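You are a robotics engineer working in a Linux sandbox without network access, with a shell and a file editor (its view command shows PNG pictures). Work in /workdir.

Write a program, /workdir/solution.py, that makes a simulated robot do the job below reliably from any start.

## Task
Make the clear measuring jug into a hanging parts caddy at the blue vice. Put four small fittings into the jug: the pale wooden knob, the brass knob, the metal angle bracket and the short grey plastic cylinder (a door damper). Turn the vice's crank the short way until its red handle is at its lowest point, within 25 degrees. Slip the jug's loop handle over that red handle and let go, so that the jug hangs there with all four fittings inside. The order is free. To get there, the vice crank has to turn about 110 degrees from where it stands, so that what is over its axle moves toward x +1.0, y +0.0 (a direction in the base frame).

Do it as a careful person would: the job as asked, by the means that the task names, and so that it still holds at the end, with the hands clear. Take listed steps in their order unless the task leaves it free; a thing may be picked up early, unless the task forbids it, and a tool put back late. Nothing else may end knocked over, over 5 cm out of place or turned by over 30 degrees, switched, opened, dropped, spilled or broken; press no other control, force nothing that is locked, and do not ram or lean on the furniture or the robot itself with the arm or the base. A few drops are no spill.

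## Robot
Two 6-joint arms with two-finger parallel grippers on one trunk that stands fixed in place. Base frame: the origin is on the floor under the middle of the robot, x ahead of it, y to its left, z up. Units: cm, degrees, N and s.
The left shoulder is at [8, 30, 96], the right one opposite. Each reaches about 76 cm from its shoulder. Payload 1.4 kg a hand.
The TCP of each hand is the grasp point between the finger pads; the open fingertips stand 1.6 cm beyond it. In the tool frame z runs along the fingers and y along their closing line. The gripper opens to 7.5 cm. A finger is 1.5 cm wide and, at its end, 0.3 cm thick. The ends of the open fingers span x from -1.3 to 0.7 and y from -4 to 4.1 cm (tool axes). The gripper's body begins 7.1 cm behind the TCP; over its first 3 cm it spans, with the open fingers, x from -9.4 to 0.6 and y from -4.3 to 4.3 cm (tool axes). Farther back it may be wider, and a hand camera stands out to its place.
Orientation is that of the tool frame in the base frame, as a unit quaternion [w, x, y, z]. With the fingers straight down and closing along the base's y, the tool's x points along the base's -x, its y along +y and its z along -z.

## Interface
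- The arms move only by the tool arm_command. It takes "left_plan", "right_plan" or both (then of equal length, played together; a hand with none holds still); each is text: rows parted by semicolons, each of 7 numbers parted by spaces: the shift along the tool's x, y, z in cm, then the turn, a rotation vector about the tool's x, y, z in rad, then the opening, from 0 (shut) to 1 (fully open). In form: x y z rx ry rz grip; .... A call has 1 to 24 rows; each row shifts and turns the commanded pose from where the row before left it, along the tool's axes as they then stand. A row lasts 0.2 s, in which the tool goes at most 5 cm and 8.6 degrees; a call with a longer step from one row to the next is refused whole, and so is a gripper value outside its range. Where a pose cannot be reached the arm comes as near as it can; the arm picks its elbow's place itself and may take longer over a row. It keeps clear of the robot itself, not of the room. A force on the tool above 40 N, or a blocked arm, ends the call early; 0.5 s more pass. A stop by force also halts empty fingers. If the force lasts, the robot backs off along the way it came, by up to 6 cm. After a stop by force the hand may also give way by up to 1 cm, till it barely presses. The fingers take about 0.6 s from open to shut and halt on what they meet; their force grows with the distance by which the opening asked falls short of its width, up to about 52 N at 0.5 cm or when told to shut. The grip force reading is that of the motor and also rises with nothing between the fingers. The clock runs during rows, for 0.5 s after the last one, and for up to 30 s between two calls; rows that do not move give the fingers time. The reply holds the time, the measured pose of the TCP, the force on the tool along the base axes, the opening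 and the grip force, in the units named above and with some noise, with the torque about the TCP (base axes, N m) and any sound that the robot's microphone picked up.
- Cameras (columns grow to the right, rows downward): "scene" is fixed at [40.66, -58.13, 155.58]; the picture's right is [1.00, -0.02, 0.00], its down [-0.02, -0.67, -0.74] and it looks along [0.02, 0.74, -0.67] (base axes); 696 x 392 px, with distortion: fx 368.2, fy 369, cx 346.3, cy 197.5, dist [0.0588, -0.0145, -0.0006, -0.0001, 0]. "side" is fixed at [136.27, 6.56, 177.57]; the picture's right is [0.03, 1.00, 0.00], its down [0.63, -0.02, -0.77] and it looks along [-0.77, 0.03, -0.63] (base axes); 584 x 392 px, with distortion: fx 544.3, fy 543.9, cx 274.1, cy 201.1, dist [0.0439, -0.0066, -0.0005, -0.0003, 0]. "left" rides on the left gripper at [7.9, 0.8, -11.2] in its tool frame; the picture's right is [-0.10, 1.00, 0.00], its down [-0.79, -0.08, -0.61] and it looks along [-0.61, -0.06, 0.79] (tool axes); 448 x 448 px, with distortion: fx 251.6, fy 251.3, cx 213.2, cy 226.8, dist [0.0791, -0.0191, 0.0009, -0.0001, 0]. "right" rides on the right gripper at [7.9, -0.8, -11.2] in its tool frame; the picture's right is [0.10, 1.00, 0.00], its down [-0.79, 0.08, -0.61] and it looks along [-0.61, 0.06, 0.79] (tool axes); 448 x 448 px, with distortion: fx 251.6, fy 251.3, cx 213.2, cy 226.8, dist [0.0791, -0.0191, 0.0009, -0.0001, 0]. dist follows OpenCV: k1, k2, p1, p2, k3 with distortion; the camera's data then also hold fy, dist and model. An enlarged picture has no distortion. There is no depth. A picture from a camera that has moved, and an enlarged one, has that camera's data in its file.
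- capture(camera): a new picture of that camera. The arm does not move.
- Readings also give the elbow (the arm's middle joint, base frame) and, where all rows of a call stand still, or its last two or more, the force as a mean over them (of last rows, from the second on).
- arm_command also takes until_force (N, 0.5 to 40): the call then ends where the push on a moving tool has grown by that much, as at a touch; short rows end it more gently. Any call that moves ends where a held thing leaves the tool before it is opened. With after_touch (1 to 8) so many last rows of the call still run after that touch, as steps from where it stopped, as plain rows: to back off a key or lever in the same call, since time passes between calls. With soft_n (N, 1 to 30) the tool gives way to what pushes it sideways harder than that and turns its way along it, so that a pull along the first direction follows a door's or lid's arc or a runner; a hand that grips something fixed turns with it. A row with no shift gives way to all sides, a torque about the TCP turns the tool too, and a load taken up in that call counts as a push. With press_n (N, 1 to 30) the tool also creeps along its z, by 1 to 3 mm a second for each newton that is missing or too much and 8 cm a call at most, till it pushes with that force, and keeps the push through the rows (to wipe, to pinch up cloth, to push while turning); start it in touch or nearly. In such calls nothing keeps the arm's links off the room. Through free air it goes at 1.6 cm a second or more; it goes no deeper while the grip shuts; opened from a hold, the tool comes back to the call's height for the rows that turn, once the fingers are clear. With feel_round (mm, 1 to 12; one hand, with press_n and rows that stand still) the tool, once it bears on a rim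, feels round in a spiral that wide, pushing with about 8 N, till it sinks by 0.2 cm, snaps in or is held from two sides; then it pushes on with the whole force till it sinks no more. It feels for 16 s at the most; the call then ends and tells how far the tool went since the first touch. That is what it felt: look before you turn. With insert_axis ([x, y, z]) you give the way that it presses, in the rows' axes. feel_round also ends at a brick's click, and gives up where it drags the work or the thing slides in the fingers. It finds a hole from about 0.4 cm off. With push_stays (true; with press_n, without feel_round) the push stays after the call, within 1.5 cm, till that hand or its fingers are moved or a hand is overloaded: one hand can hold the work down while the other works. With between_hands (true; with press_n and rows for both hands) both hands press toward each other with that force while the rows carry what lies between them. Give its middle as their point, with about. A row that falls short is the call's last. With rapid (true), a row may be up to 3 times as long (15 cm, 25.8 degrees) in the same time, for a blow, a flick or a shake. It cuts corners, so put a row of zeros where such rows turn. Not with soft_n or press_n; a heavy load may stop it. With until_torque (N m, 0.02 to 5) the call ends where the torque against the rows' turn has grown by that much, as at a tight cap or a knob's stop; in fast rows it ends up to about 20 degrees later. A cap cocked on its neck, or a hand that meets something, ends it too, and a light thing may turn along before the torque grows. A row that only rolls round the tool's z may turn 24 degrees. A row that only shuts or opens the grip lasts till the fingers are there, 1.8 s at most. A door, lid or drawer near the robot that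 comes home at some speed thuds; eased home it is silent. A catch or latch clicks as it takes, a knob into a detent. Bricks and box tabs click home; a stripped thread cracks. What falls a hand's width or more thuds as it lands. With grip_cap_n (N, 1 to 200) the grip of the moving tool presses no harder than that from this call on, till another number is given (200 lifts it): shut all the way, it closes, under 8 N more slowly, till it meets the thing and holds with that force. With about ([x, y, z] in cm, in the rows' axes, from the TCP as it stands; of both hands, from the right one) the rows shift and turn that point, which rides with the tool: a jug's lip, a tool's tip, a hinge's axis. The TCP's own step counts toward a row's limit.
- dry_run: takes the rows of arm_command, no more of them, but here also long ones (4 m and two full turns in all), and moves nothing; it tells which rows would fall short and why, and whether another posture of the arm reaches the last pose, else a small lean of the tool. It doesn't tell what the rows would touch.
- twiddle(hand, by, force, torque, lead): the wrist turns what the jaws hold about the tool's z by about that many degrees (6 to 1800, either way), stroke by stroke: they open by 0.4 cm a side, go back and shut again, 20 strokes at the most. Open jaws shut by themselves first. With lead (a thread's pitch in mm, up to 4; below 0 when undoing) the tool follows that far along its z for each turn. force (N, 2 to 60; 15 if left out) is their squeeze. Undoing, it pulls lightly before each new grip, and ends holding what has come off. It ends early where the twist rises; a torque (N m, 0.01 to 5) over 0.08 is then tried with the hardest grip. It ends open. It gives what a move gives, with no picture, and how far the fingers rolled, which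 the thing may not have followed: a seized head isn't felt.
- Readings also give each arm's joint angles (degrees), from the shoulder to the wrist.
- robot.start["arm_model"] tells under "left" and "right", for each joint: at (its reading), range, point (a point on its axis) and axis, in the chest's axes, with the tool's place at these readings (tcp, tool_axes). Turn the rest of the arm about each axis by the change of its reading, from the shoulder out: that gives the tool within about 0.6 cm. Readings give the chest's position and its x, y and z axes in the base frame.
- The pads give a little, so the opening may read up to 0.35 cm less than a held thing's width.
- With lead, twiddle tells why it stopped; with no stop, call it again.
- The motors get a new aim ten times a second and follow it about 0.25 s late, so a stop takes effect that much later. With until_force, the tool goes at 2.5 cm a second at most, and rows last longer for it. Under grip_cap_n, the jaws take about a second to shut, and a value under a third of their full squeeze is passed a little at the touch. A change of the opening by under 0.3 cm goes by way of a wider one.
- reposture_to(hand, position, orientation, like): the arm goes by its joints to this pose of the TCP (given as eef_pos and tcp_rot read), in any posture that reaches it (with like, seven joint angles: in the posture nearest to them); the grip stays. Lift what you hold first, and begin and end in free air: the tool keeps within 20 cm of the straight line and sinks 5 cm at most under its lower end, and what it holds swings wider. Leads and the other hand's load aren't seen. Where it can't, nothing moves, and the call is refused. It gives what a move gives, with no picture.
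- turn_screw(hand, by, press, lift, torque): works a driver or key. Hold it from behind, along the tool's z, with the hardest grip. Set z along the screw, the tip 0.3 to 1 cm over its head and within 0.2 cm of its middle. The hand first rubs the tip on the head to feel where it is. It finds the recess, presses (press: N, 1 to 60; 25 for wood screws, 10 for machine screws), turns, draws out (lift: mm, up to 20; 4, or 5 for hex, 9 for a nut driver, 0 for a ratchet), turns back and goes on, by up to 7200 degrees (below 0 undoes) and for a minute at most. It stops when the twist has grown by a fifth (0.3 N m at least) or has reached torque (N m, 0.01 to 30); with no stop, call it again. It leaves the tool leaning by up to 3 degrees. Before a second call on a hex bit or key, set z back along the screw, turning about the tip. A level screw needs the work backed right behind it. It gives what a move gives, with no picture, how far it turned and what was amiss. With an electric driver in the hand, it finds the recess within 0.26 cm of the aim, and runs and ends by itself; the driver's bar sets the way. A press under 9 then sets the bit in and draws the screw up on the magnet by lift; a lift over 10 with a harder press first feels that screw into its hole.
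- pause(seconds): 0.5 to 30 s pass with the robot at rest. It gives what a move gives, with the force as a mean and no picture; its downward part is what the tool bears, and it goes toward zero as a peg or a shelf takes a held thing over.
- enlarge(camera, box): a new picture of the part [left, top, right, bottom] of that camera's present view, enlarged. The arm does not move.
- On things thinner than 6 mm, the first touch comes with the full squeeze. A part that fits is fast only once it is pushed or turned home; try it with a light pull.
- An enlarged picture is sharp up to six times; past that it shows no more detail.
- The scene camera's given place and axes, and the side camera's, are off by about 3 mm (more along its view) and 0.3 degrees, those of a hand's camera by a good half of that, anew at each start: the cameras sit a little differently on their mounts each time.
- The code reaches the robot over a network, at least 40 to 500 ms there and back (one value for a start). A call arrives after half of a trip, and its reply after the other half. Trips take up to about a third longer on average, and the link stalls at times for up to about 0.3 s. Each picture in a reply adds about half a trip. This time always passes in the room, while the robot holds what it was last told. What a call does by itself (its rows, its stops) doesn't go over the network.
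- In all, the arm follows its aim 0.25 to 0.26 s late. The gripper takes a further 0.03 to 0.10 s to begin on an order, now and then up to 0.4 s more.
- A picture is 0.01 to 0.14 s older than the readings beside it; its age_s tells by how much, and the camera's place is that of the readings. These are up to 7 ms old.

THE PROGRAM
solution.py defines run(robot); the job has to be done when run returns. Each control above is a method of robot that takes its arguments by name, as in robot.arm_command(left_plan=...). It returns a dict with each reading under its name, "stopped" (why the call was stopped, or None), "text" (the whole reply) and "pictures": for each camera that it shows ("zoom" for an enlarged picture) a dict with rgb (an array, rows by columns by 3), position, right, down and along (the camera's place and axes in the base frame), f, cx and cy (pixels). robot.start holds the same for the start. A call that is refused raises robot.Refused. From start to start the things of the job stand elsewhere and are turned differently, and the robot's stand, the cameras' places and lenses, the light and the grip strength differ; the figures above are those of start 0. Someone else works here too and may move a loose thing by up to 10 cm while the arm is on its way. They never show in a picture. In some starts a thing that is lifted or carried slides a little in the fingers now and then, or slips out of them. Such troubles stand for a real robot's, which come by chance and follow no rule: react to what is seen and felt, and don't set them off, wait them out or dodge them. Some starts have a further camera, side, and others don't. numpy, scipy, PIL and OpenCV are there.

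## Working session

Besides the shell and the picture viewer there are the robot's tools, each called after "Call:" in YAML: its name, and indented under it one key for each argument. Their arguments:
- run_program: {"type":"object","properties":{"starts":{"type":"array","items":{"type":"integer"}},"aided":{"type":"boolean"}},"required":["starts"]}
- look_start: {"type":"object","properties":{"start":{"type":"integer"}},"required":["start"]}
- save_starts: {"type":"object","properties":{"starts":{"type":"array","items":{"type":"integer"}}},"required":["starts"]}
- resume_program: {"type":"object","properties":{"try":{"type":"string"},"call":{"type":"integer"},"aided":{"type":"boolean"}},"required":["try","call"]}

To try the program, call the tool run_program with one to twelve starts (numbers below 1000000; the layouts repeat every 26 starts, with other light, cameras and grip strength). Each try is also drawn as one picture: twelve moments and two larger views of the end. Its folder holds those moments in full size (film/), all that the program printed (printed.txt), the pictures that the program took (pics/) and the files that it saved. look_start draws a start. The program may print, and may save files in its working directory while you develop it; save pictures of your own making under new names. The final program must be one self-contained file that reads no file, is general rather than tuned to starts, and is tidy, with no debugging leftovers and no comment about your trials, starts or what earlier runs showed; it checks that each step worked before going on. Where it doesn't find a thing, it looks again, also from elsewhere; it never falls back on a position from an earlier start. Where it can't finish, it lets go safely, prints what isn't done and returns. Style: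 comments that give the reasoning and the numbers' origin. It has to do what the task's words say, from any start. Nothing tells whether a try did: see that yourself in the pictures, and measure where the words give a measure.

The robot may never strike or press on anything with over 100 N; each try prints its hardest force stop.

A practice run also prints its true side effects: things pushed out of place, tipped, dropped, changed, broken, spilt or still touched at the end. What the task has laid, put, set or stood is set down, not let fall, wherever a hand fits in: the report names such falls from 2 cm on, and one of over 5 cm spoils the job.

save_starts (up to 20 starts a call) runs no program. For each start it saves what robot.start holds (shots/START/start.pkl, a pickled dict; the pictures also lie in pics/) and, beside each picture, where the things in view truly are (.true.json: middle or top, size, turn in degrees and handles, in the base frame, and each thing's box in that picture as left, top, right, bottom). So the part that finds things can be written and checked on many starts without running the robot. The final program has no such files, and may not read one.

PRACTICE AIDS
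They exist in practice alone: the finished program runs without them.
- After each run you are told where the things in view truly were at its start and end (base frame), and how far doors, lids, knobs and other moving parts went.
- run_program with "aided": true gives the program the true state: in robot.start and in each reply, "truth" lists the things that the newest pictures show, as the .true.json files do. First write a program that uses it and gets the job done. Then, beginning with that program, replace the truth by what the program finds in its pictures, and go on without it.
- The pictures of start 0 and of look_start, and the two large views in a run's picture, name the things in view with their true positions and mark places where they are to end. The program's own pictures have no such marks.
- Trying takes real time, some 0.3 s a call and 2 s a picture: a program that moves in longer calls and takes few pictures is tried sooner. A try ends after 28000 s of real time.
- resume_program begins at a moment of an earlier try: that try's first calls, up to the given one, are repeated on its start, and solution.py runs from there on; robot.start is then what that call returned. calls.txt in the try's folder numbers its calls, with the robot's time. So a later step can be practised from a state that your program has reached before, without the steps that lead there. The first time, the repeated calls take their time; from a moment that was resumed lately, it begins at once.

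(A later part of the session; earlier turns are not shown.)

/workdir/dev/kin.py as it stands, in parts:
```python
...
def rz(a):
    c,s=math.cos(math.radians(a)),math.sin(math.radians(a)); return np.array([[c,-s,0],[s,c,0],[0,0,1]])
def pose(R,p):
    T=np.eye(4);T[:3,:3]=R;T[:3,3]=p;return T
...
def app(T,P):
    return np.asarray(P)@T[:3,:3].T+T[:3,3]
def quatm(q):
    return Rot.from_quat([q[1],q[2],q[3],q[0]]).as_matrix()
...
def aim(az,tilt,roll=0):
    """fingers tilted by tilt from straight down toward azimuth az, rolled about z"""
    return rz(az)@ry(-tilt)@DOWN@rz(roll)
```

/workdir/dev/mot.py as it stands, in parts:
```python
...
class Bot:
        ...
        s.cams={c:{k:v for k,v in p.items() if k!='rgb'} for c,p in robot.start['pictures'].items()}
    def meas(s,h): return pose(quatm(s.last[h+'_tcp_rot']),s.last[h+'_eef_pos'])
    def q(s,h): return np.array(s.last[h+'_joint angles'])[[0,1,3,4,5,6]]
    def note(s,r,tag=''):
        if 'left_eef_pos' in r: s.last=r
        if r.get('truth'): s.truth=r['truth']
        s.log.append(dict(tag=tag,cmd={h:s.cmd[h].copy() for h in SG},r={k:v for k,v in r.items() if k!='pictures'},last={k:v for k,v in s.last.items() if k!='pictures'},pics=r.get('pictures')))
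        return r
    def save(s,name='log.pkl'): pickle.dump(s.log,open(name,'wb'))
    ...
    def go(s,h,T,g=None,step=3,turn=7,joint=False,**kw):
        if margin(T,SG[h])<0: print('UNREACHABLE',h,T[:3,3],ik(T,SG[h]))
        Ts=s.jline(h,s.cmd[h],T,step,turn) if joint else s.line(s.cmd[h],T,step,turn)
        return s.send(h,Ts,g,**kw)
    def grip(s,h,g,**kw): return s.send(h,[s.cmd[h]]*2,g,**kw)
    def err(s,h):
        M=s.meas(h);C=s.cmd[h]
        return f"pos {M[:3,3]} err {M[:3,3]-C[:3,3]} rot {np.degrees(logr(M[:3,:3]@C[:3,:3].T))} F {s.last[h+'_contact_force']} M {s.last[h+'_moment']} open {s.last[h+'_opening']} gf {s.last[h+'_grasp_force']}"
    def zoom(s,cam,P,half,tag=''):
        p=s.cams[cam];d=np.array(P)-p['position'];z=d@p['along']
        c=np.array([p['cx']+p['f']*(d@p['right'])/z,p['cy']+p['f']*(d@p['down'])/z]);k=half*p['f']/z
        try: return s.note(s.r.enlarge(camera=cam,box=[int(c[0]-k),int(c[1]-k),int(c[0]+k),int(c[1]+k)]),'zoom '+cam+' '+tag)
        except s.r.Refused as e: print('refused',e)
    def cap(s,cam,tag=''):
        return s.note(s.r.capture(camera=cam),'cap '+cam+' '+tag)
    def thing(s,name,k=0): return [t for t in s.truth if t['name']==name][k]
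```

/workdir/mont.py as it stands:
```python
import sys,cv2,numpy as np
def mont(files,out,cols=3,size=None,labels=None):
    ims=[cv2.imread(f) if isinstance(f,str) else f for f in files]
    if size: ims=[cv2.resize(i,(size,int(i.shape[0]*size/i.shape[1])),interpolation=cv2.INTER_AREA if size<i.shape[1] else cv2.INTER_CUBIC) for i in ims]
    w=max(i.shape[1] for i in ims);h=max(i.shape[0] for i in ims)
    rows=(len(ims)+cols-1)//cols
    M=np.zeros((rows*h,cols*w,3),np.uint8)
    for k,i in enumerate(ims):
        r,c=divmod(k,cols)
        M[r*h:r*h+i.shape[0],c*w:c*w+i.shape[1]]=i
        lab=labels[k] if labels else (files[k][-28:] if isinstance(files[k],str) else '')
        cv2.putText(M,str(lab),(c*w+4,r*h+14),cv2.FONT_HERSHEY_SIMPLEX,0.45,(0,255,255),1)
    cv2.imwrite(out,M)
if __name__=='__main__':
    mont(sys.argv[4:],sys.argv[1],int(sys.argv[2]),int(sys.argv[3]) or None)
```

View /workdir/v/a.png

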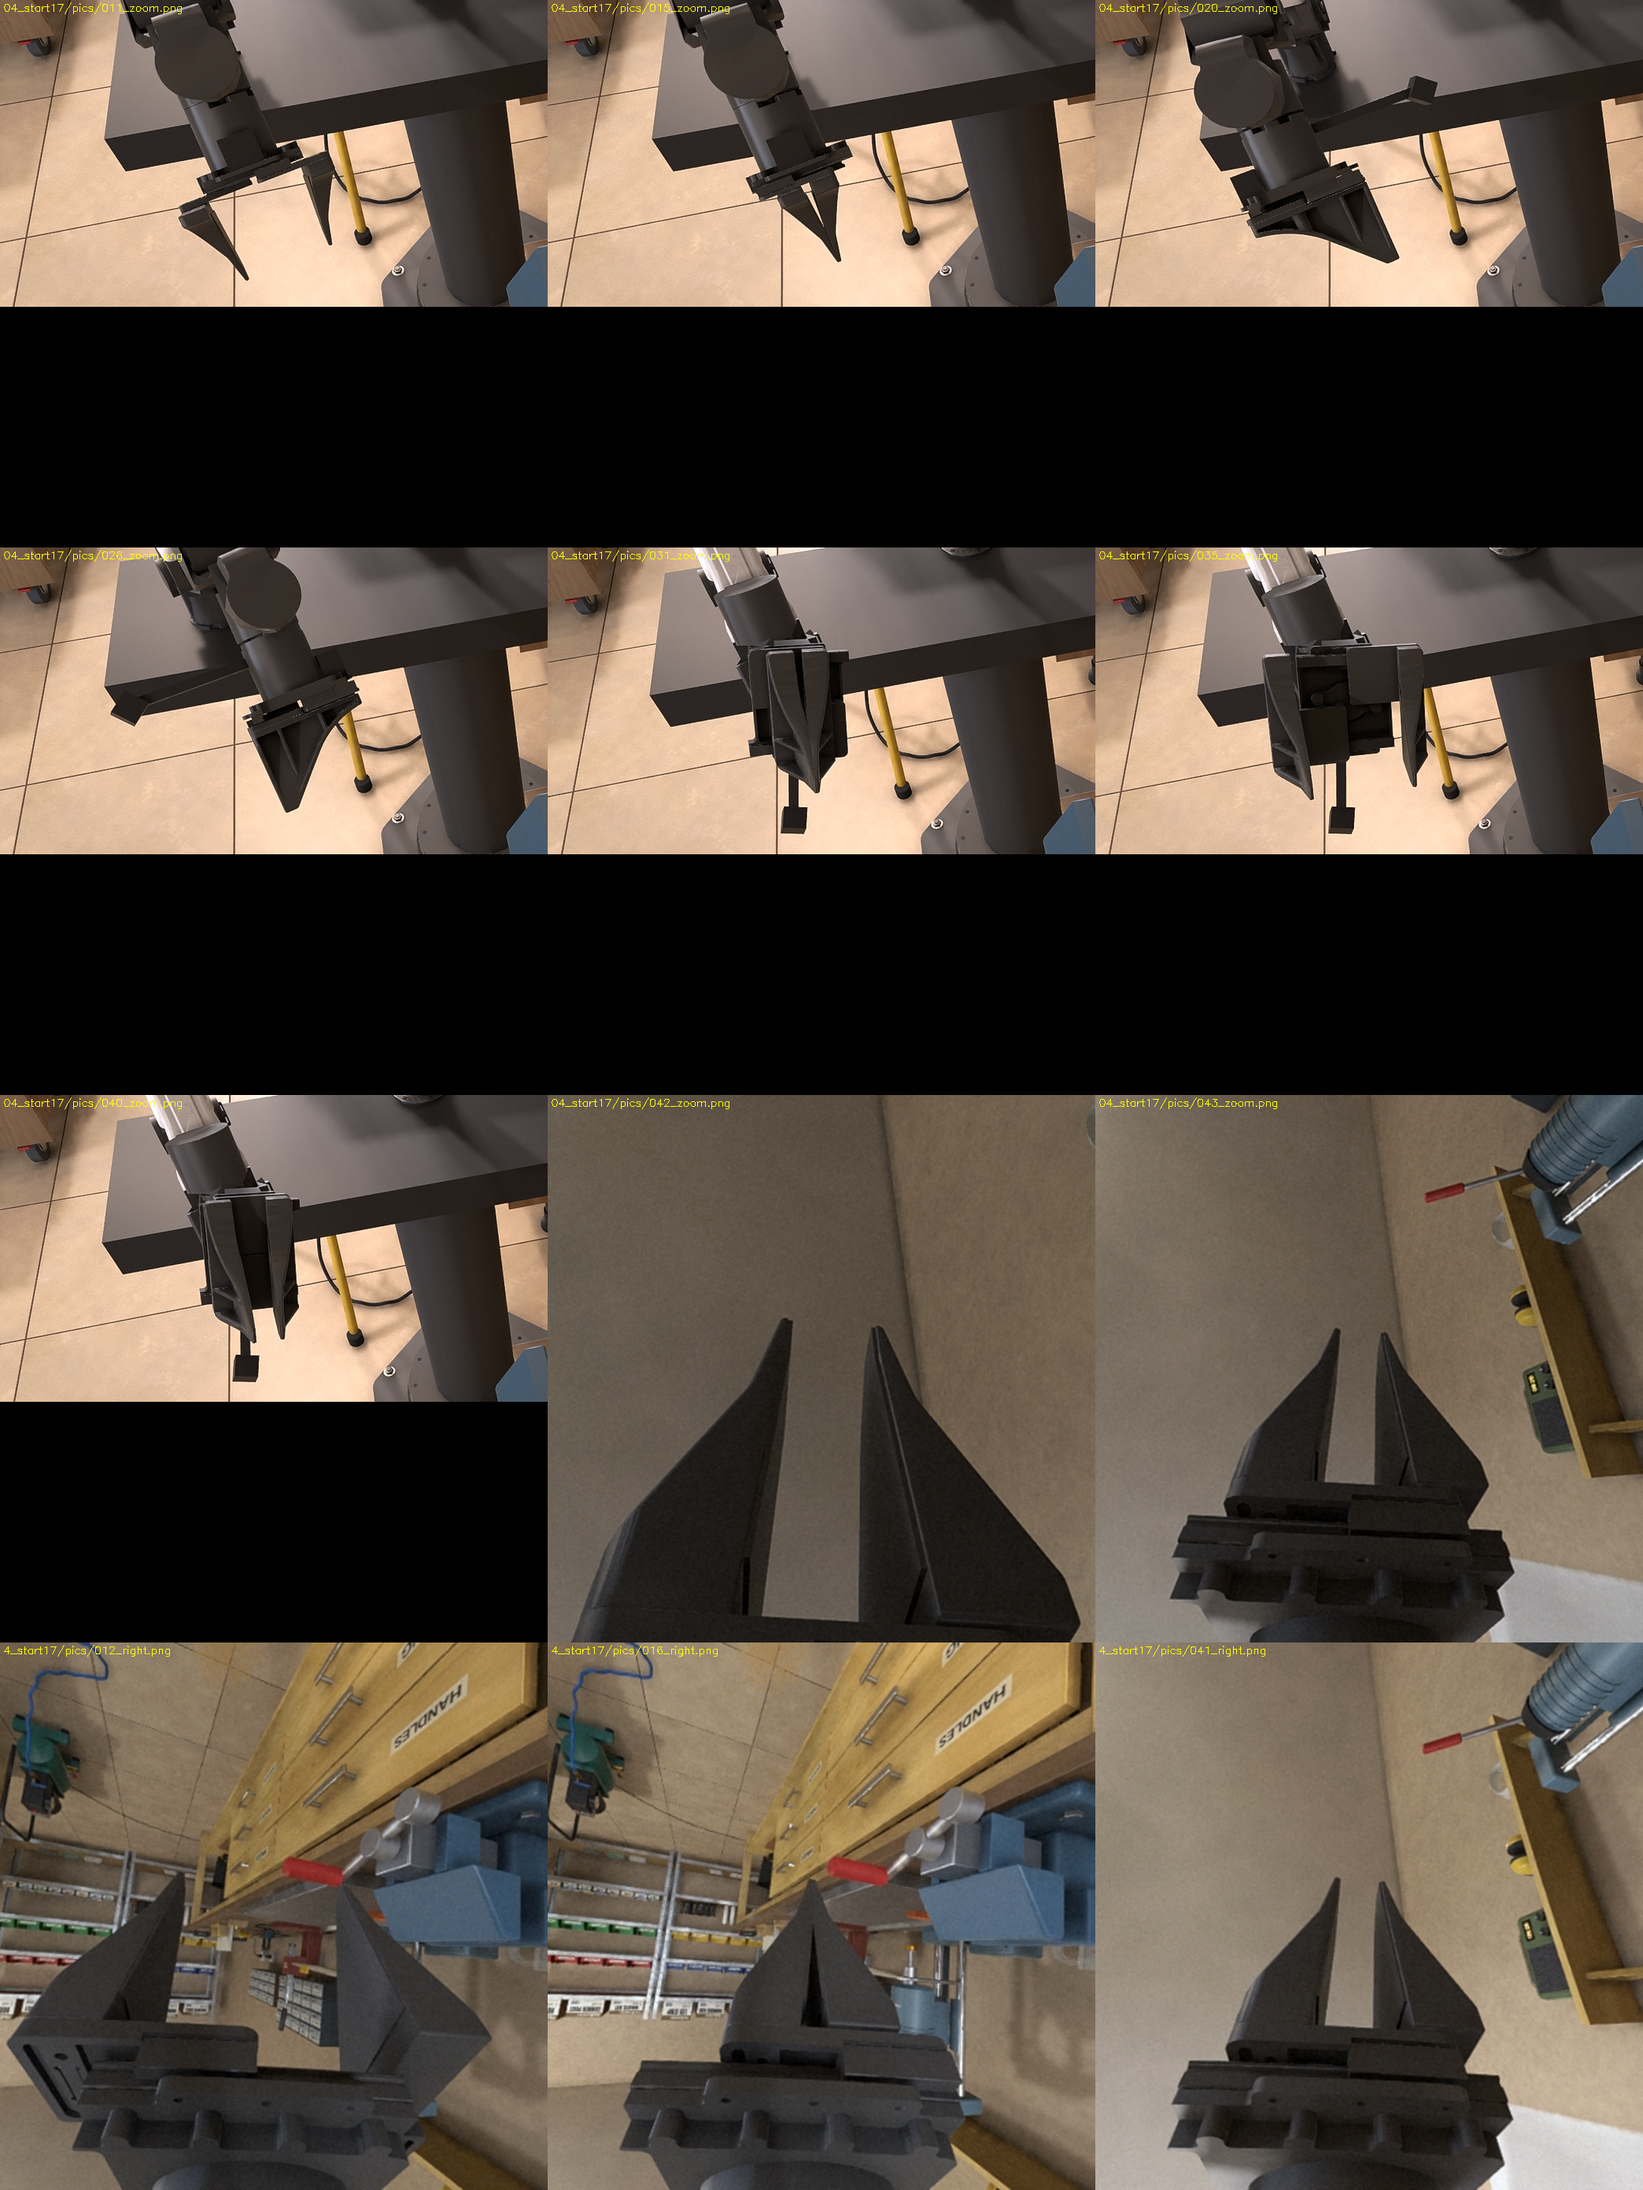

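```bash
cd /workdir; cat > dev/vz.py <<'E'
import sys,json,pickle,cv2,numpy as np
sys.path.insert(0,'/workdir');sys.path.insert(0,'/workdir/dev')
from kin import *
from mont import mont
np.set_printoptions(precision=2,suppress=True,linewidth=170)
def loadpic(f):
    p=json.load(open(f[:-4]+'.json'));p={k:(np.array(v) if isinstance(v,list) else v) for k,v in p.items()}
    p['rgb']=cv2.imread(f)[:,:,::-1].copy();return p
def project(p,P):
    d=np.asarray(P,float)-p['position'];z=d@p['along'];x=(d@p['right'])/z;y=(d@p['down'])/z
    if 'dist' in p:
        k1,k2,p1,p2,k3=p['dist'];r=x*x+y*y;f=1+r*(k1+r*(k2+r*k3))
        x,y=x*f+2*p1*x*y+p2*(r+2*x*x),y*f+p1*(r+2*y*y)+2*p2*x*y
    return np.stack([p['cx']+p['f']*x,p['cy']+p.get('fy',p['f'])*y],-1)
def rectify(p,o,eu,ev,ur,vr,k=30,gamma=1,grid=True):
    u=np.arange(ur[0],ur[1],1/k);v=np.arange(vr[1],vr[0],-1/k)
    P=np.asarray(o)+u[None,:,None]*np.asarray(eu)+v[:,None,None]*np.asarray(ev)
    m=project(p,P).astype(np.float32)
    im=cv2.remap(p['rgb'][:,:,::-1].copy(),m[...,0],m[...,1],cv2.INTER_CUBIC)
    im=(255*(im/255.)**gamma).astype(np.uint8)
    if grid:
      for a in range(int(np.ceil(ur[0])),int(ur[1])+1):
        for b in range(int(np.ceil(vr[0])),int(vr[1])+1):
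            x=int(round((a-ur[0])*k));y=int(round((vr[1]-b)*k))
            cv2.circle(im,(x,y),2 if a%5==0 and b%5==0 else 1,(0,0,255) if a==0 or b==0 else (0,255,0),-1)
            if b==int(np.ceil(vr[0]))+1 and a%2==0: cv2.putText(im,str(a),(x-6,y+14),0,.4,(255,255,0))
            if a==int(np.ceil(ur[0])) and b%2==0: cv2.putText(im,str(b),(x+4,y+4),0,.4,(255,255,0))
    return im
def meas(r,h): return pose(quatm(r[h+'_tcp_rot']),r[h+'_eef_pos'])
E
cat > dev/t2.py <<'E'
from vz import *
L=pickle.load(open('/workdir/runs/004_start17/log.pkl','rb'))
Z=[l for l in L if l['tag'].startswith('zoom scene')]
ims=[]
for i,(o,eu) in zip((0,1,2,3),(([-4.4,0,0],1),([-4.4,0,0],1),([0,0,0],0),([0,0,0],0))):
    T=meas(Z[i]['last'],'right')
    ims.append(rectify(Z[i]['pics']['zoom'],app(T,o),T[:3,eu],-T[:3,2],(-12,12),(-3,24),36,.5))
mont(ims,'/workdir/v/a.png',2)
E
cd dev; python3 t2.py
```

```text
(no output)
```

View /workdir/v/a.png

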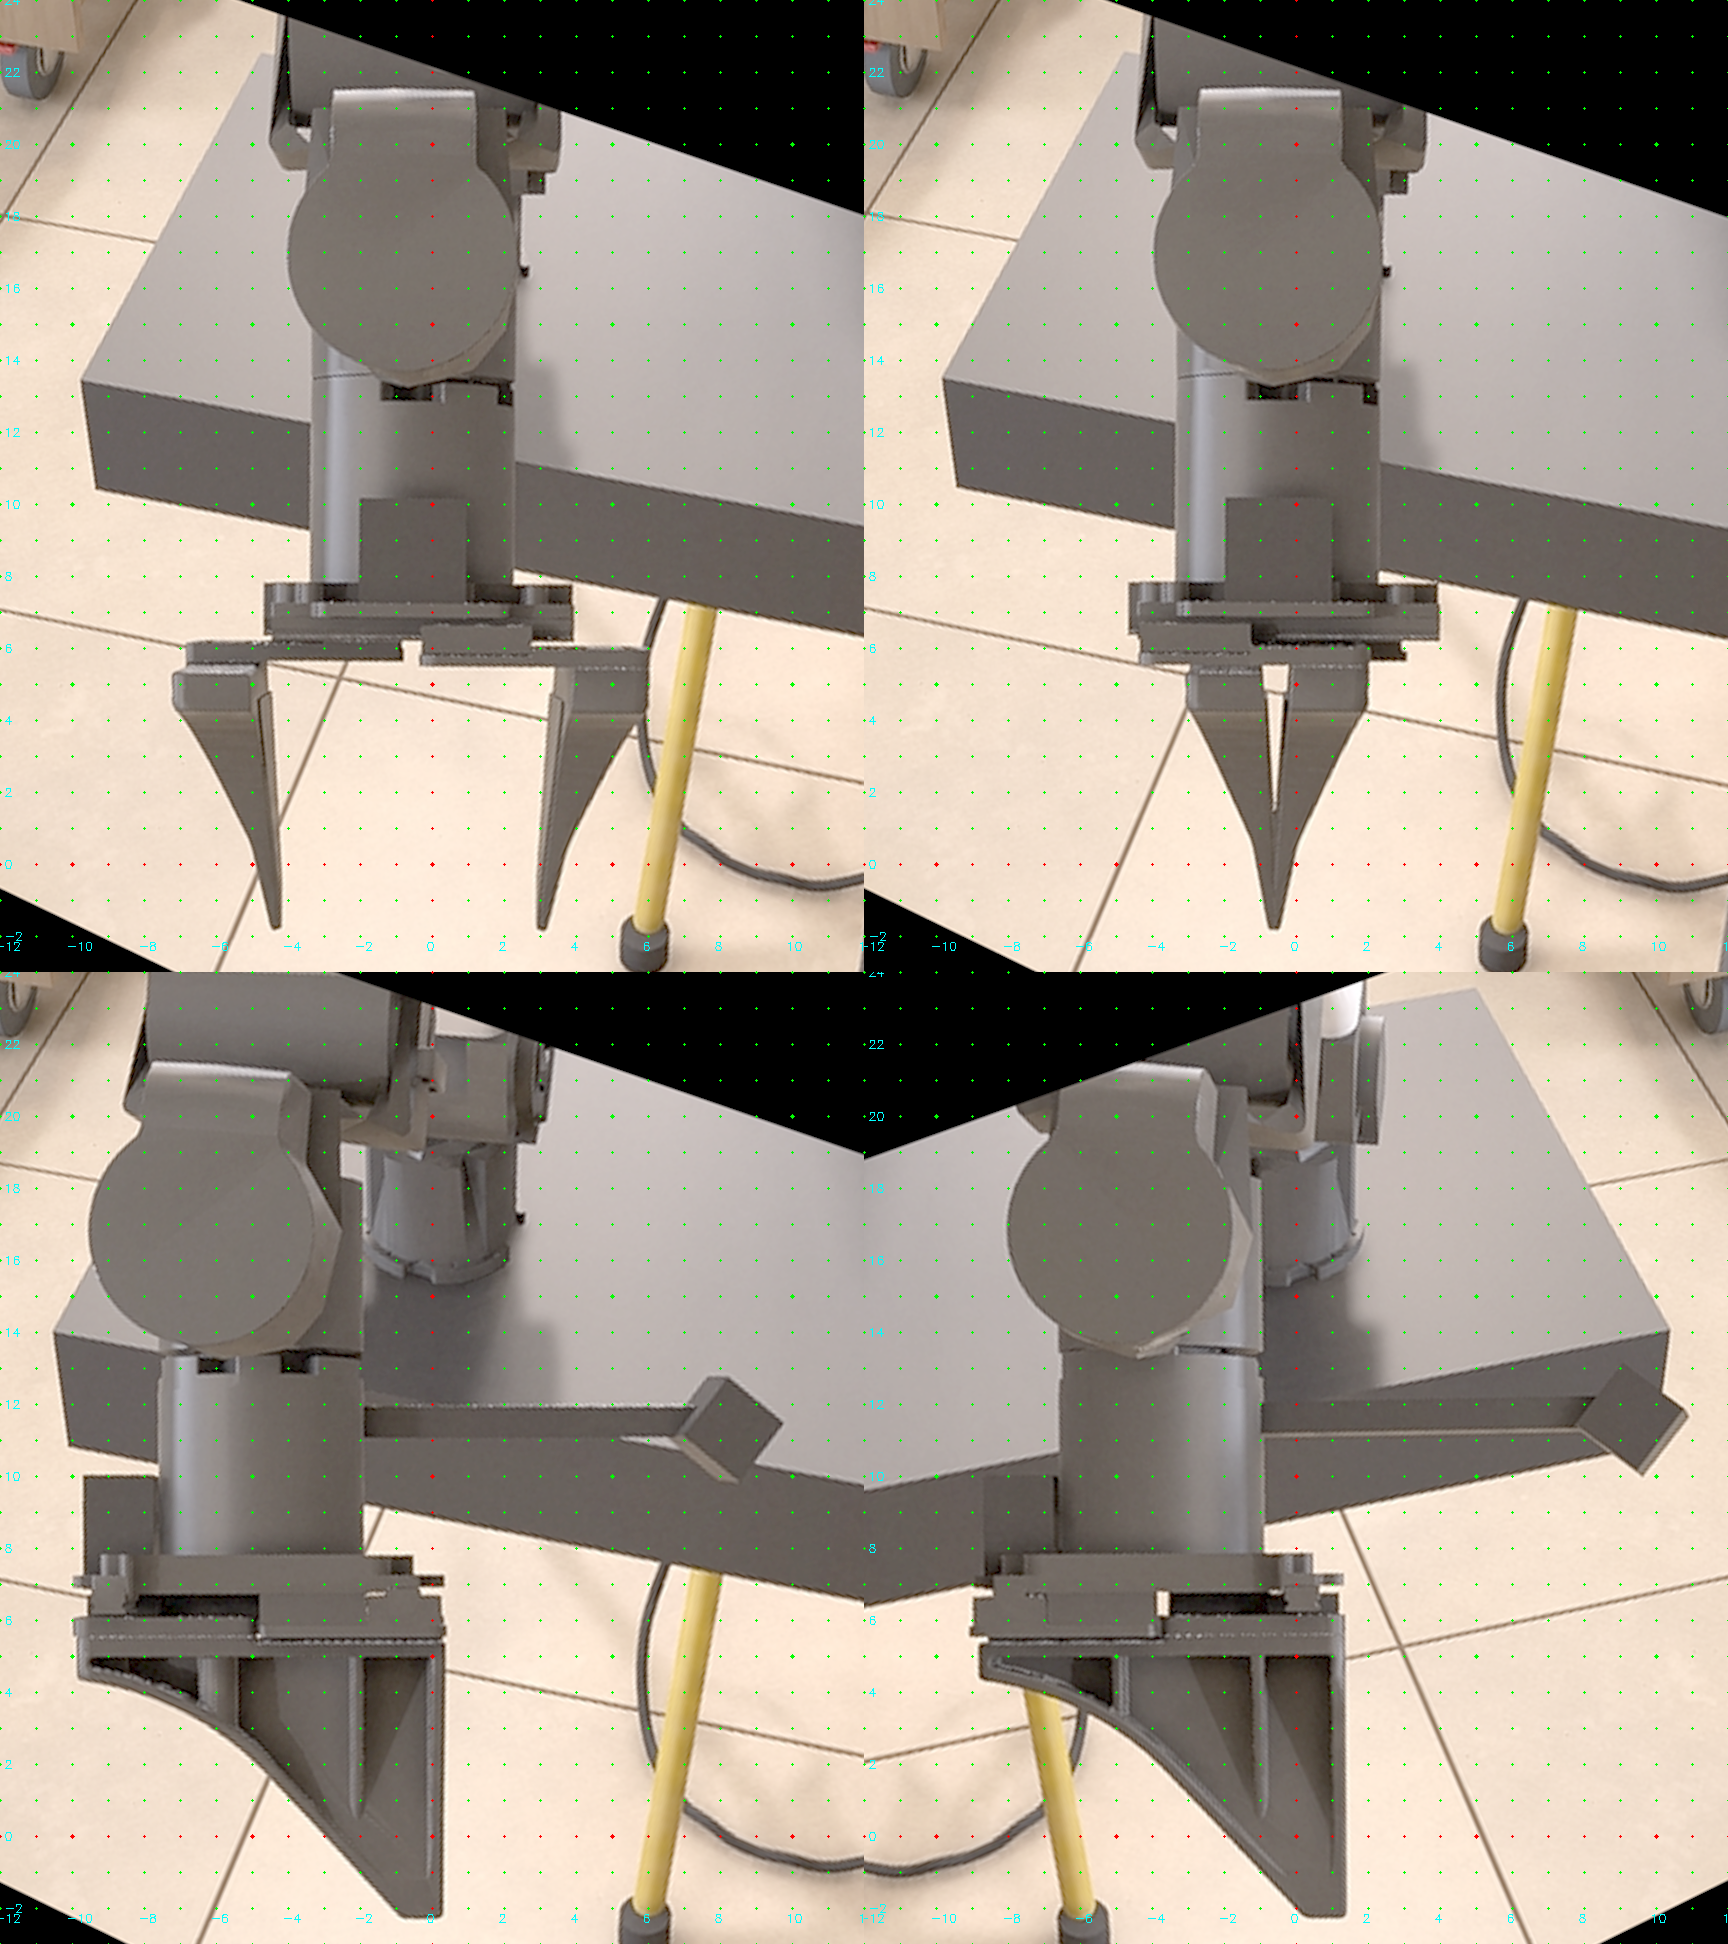

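```bash
cd /workdir; cat > dev/t2.py <<'E'
from vz import *
D='/workdir/runs/003_start17/pics/'
J=pose(rz(-3),[66.7,36.9,86])
ims=[]
p=loadpic(D+'006_zoom.png')
ims.append(rectify(p,J[:3,3],J[:3,0],[0,0,1],(-11,11),(-6,20),36,.8))
ims.append(rectify(p,J[:3,3]+[0,0,14.5],J[:3,0],J[:3,1],(-11,11),(-16,8),36,.8))
p=loadpic(D+'001_zoom.png')
ims.append(rectify(p,J[:3,3]+[0,0,14.5],J[:3,0],J[:3,1],(-11,11),(-12,12),36,.8))
ims.append(rectify(p,J[:3,3]+[0,0,0],J[:3,0],J[:3,1],(-11,11),(-12,12),36,.8))
mont(ims,'/workdir/v/a.png',2)
E
cd dev; python3 t2.py
```

```text
(no output)
```

View /workdir/v/a.png

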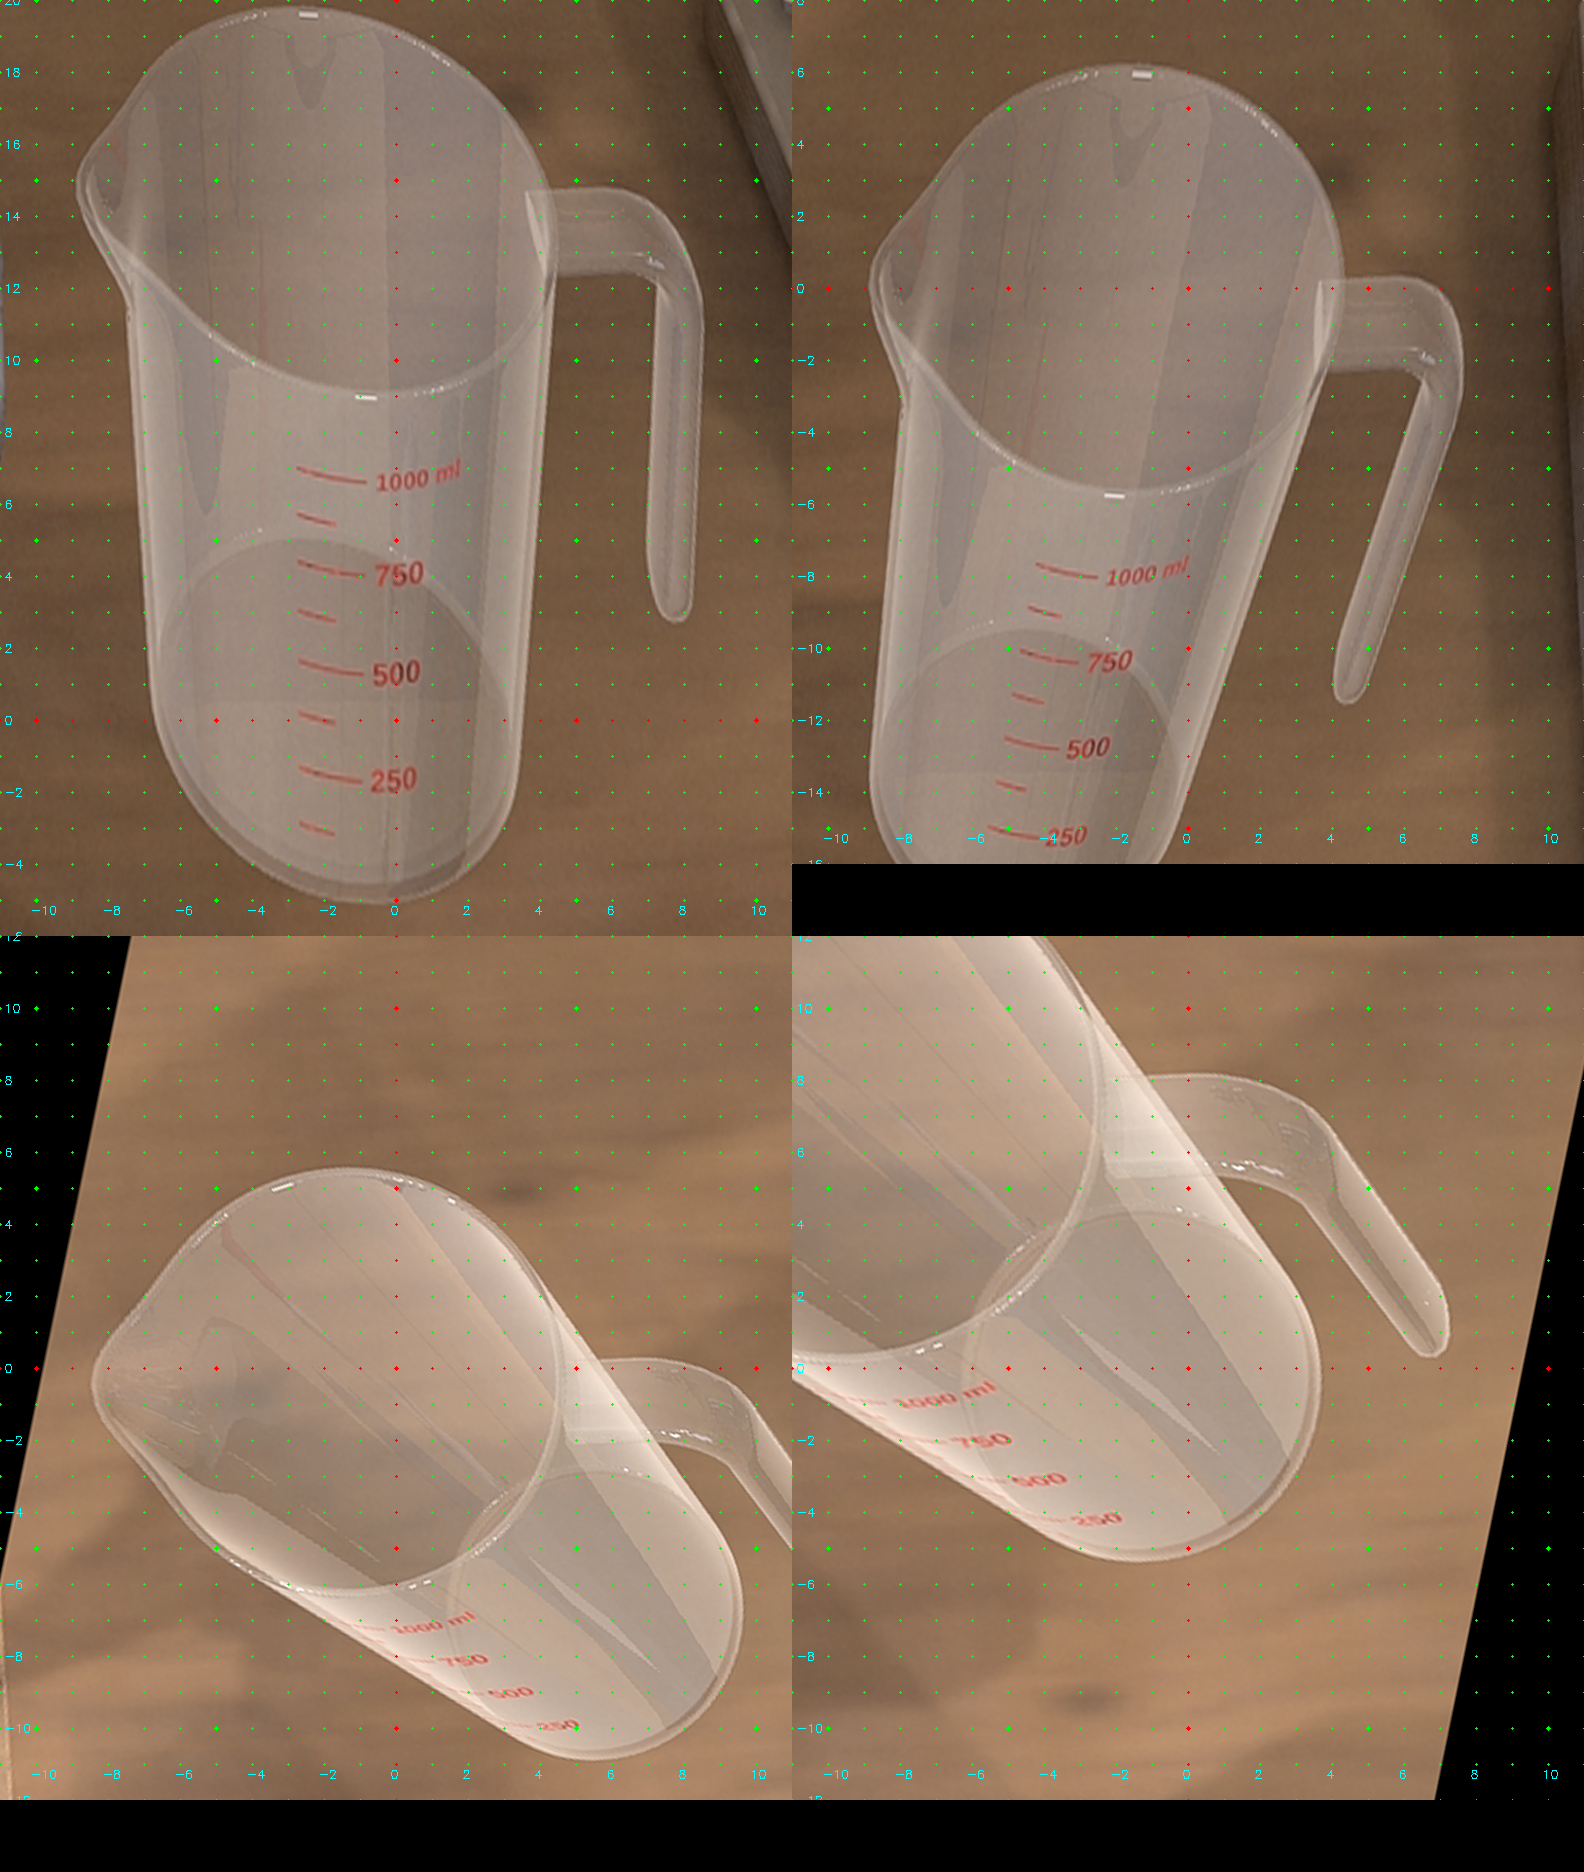

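```bash
cd /workdir; cat > dev/e1.py <<'E'
def run(robot):
    b=Bot(robot);h='left'
    k=b.thing('door knob',1);j=b.thing('measuring jug');print(k,j)
    P=np.array(k['centre']);J=np.array(j['centre'])-1.5*rz(j['yaw'])[:,0]
    az=math.degrees(math.atan2(P[1]-30,P[0]-6))
    b.go(h,pose(aim(0,15),[30,30,98]))
    R=aim(az,20)
    b.go(h,pose(aim(az,30),[P[0]-6,P[1],103]));b.cap(h,'high');print(b.err(h))
    b.go(h,pose(R,[P[0],P[1],89.2]-5*R[:,2]),g=.45);b.cap(h,'hover');print(b.err(h))
    b.note(robot.enlarge(camera=h,box=[113,80,313,280]),'z')
    b.go(h,pose(R,[P[0],P[1],87.6]-1.4*R[:,2]),step=1.5);b.cap(h,'down');print(b.err(h))
    b.zoom('scene',P,6)
    b.grip(h,0);print(b.err(h));b.cap(h,'shut')
    b.zoom('scene',P,6)
    b.go(h,pose(aim(az,35),[P[0],P[1],106]));print(b.err(h));b.cap(h,'up')
    az=math.degrees(math.atan2(J[1]-30,J[0]-6))
    b.go(h,pose(aim(az,35),[J[0],J[1],106]));print(b.err(h));b.cap(h,'over')
    b.go(h,pose(aim(az,30),[J[0]-0.5,J[1],98.5]),step=1.5);print(b.err(h));b.cap(h,'in')
    b.zoom('scene',J+[0,0,5],12);b.zoom('side',J+[0,0,5],12)
    r=b.grip(h,.4);print(r['text'])
    b.go(h,pose(aim(az,35),[J[0],J[1],106]));print(b.err(h));b.cap(h,'over')
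    b.zoom('scene',J+[0,0,0],12)
    b.save()
E
cat dev/kin.py dev/mot.py dev/e1.py > solution.py
```

```text
(no output)
```

Call:
run_program:
  starts: [9]
  aided: true

```text
start 9: the program ran to its end; ended at 22 s after 24 calls; force stops 0; side effects: none; picture: runs/005_start9/film.png
truly, at the start (base frame, cm): door knob middle [41.9, 1.9, 87.3], turned 139.0 degrees; measuring jug middle [49.7, 39.9, 93.2], turned -59.0 degrees; angle bracket middle [45.7, 11.2, 88.0], turned 160.0 degrees; door damper middle [43.9, 15.7, 86.7], turned -180.0 degrees; door knob middle [48.9, 21.8, 87.3], turned 66.0 degrees; vice crank middle [57.4, -10.1, 91.7], turned to 70.0 degrees (shut -900.0, open 1350.0); vice jaw middle [56.0, -1.1, 95.4], slid to 0.16 (shut -2.0, open 3.0); bar handle middle [65.3, 17.0, 69.5], turned 33.0 degrees
truly, at the end (base frame, cm): door knob middle [41.9, 1.9, 87.3], turned 139.0 degrees; measuring jug middle [49.7, 39.9, 93.2], turned -59.0 degrees; angle bracket middle [45.7, 11.2, 88.0], turned 160.0 degrees; door damper middle [43.9, 15.7, 86.7], turned -180.0 degrees; door knob middle [51.1, 41.2, 87.7], turned 89.0 degrees; vice crank middle [57.4, -10.1, 91.7], turned to 70.0 degrees (shut -900.0, open 1350.0); vice jaw middle [56.0, -1.1, 95.4], slid to 0.16 (shut -2.0, open 3.0); borer plug middle [75.0, 65.0, 102.0], turned 0.0 degrees; borer cord middle [81.4, 57.6, 91.2]; borer switch middle [89.3, 39.3, 93.5], slid to 0.0 (shut 0.0, open 1.4)
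truly, parts that move: vice crank turns from -900 (shut) to 1350 (open) degrees: 70 at the start, 70 to 70 on the way, 70 at the end; vice jaw slides from -20 (shut) to 30 (open) mm: 1.6 at the start, 1.6 to 1.6 on the way, 1.6 at the end; handle drawer slides from 0 (shut) to 400 (open) mm: 0 at the start, 0 to 0 on the way, 0 at the end; borer switch slides from 0 (shut) to 14 (open) mm: 0 at the start, 0 to 0 on the way, 0 at the end
{'name': 'door knob', 'centre': [48.9, 21.8, 87.3], 'size': [3.4, 3.4, 2.6], 'yaw': 66.0, 'tilt': 0, 'foot_top_z': [86.0, 88.6]} {'name': 'measuring jug', 'centre': [49.7, 39.9, 93.2], 'size': [17.3, 12.0, 14.5], 'yaw': -59.0, 'tilt': 0, 'foot_top_z': [86.0, 100.5], 'handles': [[53.9, 33.0, 94.0]]}
pos [ 42.72  21.99 103.12] err [-0.18  0.19  0.12] rot [0.03 0.45 0.25] F [-6.7, 2.4, -5.3] M [-0.08, -0.01, -0.04] open 7.5 gf 0.1
pos [47.12 22.03 94.01] err [-0.1  -0.09  0.11] rot [ 0.   -0.25  0.1 ] F [-7.2, 1.4, -2.5] M [0.04, -0.01, -0.05] open 3.4 gf 0.1
pos [48.53 21.85 89.42] err [ 0.1  -0.04  0.5 ] rot [-0.01 -0.36  0.11] F [-0.1, -0.8, 1.8] M [0.03, 0.05, 0.02] open 3.4 gf 0.1
pos [48.47 21.83 89.36] err [ 0.04 -0.06  0.44] rot [-0.01 -0.36  0.11] F [0.8, 0.2, 1.9] M [0.06, 0.09, 0.02] open 1.28 gf 54.6
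pos [ 48.81  21.78 104.89] err [-0.09 -0.02 -1.11] rot [0.04 1.48 0.08] F [4.4, -2.3, 0.4] M [0.03, -0.03, 0.11] open 1.28 gf 55.4
pos [ 48.68  40.97 106.06] err [-0.25 -0.22  0.06] rot [ 0.04  0.4  -0.36] F [-3.0, -0.2, -2.8] M [0.05, -0.02, -0.02] open 1.28 gf 55.2
pos [48.34 40.94 98.9 ] err [-0.09 -0.25  0.4 ] rot [-0.1   0.21 -0.12] F [1.1, -0.3, 1.3] M [-0.07, 0.1, -0.02] open 1.28 gf 55.0
t: 19.7
left_eef_pos: [48.32, 40.96, 98.83]
left_tcp_rot: [0.255, -0.122, 0.959, 0.032]
left_contact_force: [1.2, -0.5, 1.8]
left_mean force: [1.47, -0.13, 1.99]
left_moment: [-0.05, 0.09, 0.05]
left_opening: 2.98
left_grasp_force: 0.1
left_joint angles: [-14.6, 18.5, 0.0, 83.4, 48.3, 89.9, -0.1]
left_elbow: [15.99, 32.62, 121.02]
right_eef_pos: [39.84, -29.93, 88.44]
right_tcp_rot: [0.003, -0.002, 1.0, 0.002]
right_contact_force: [-0.6, -0.6, 0.1]
right_mean force: [0.06, -0.02, 0.13]
right_moment: [0.0, 0.03, -0.01]
right_opening: 7.5
right_grasp_force: 0.1
right_joint angles: [0.0, 26.8, 0.0, 93.2, 59.7, 89.8, -0.2]
right_elbow: [19.91, -29.99, 119.59]
left joints allow a turn about the tool's z of: [120.0, -120.0]
chest position: [-0.0, 0.01, 95.99]
chest axes: [[1.0, 0.0, 0.0], [0.0, 1.0, 0.0], [0.0, 0.0, 1.0]]
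pos [ 49.13  41.15 105.5 ] err [ 0.2  -0.04 -0.5 ] rot [-0.44  0.7  -0.14] F [-3.4, -2.2, -4.4] M [0.07, -0.08, 0.02] open 2.98 gf 0.2
```

```bash
cd /workdir; python3 mont.py v/a.png 4 500 $(ls runs/005_start9/pics/*.png | tail -n +5); cat runs/005_start9/calls.txt | tail -12
```

```text
13 12.5 s arm_command
14 12.7 s capture
15 15.0 s arm_command
16 15.2 s capture
17 17.2 s arm_command
18 17.5 s capture
19 17.8 s enlarge
20 18.2 s enlarge
21 19.7 s arm_command
22 21.0 s arm_command
23 21.3 s capture
24 21.6 s enlarge
```

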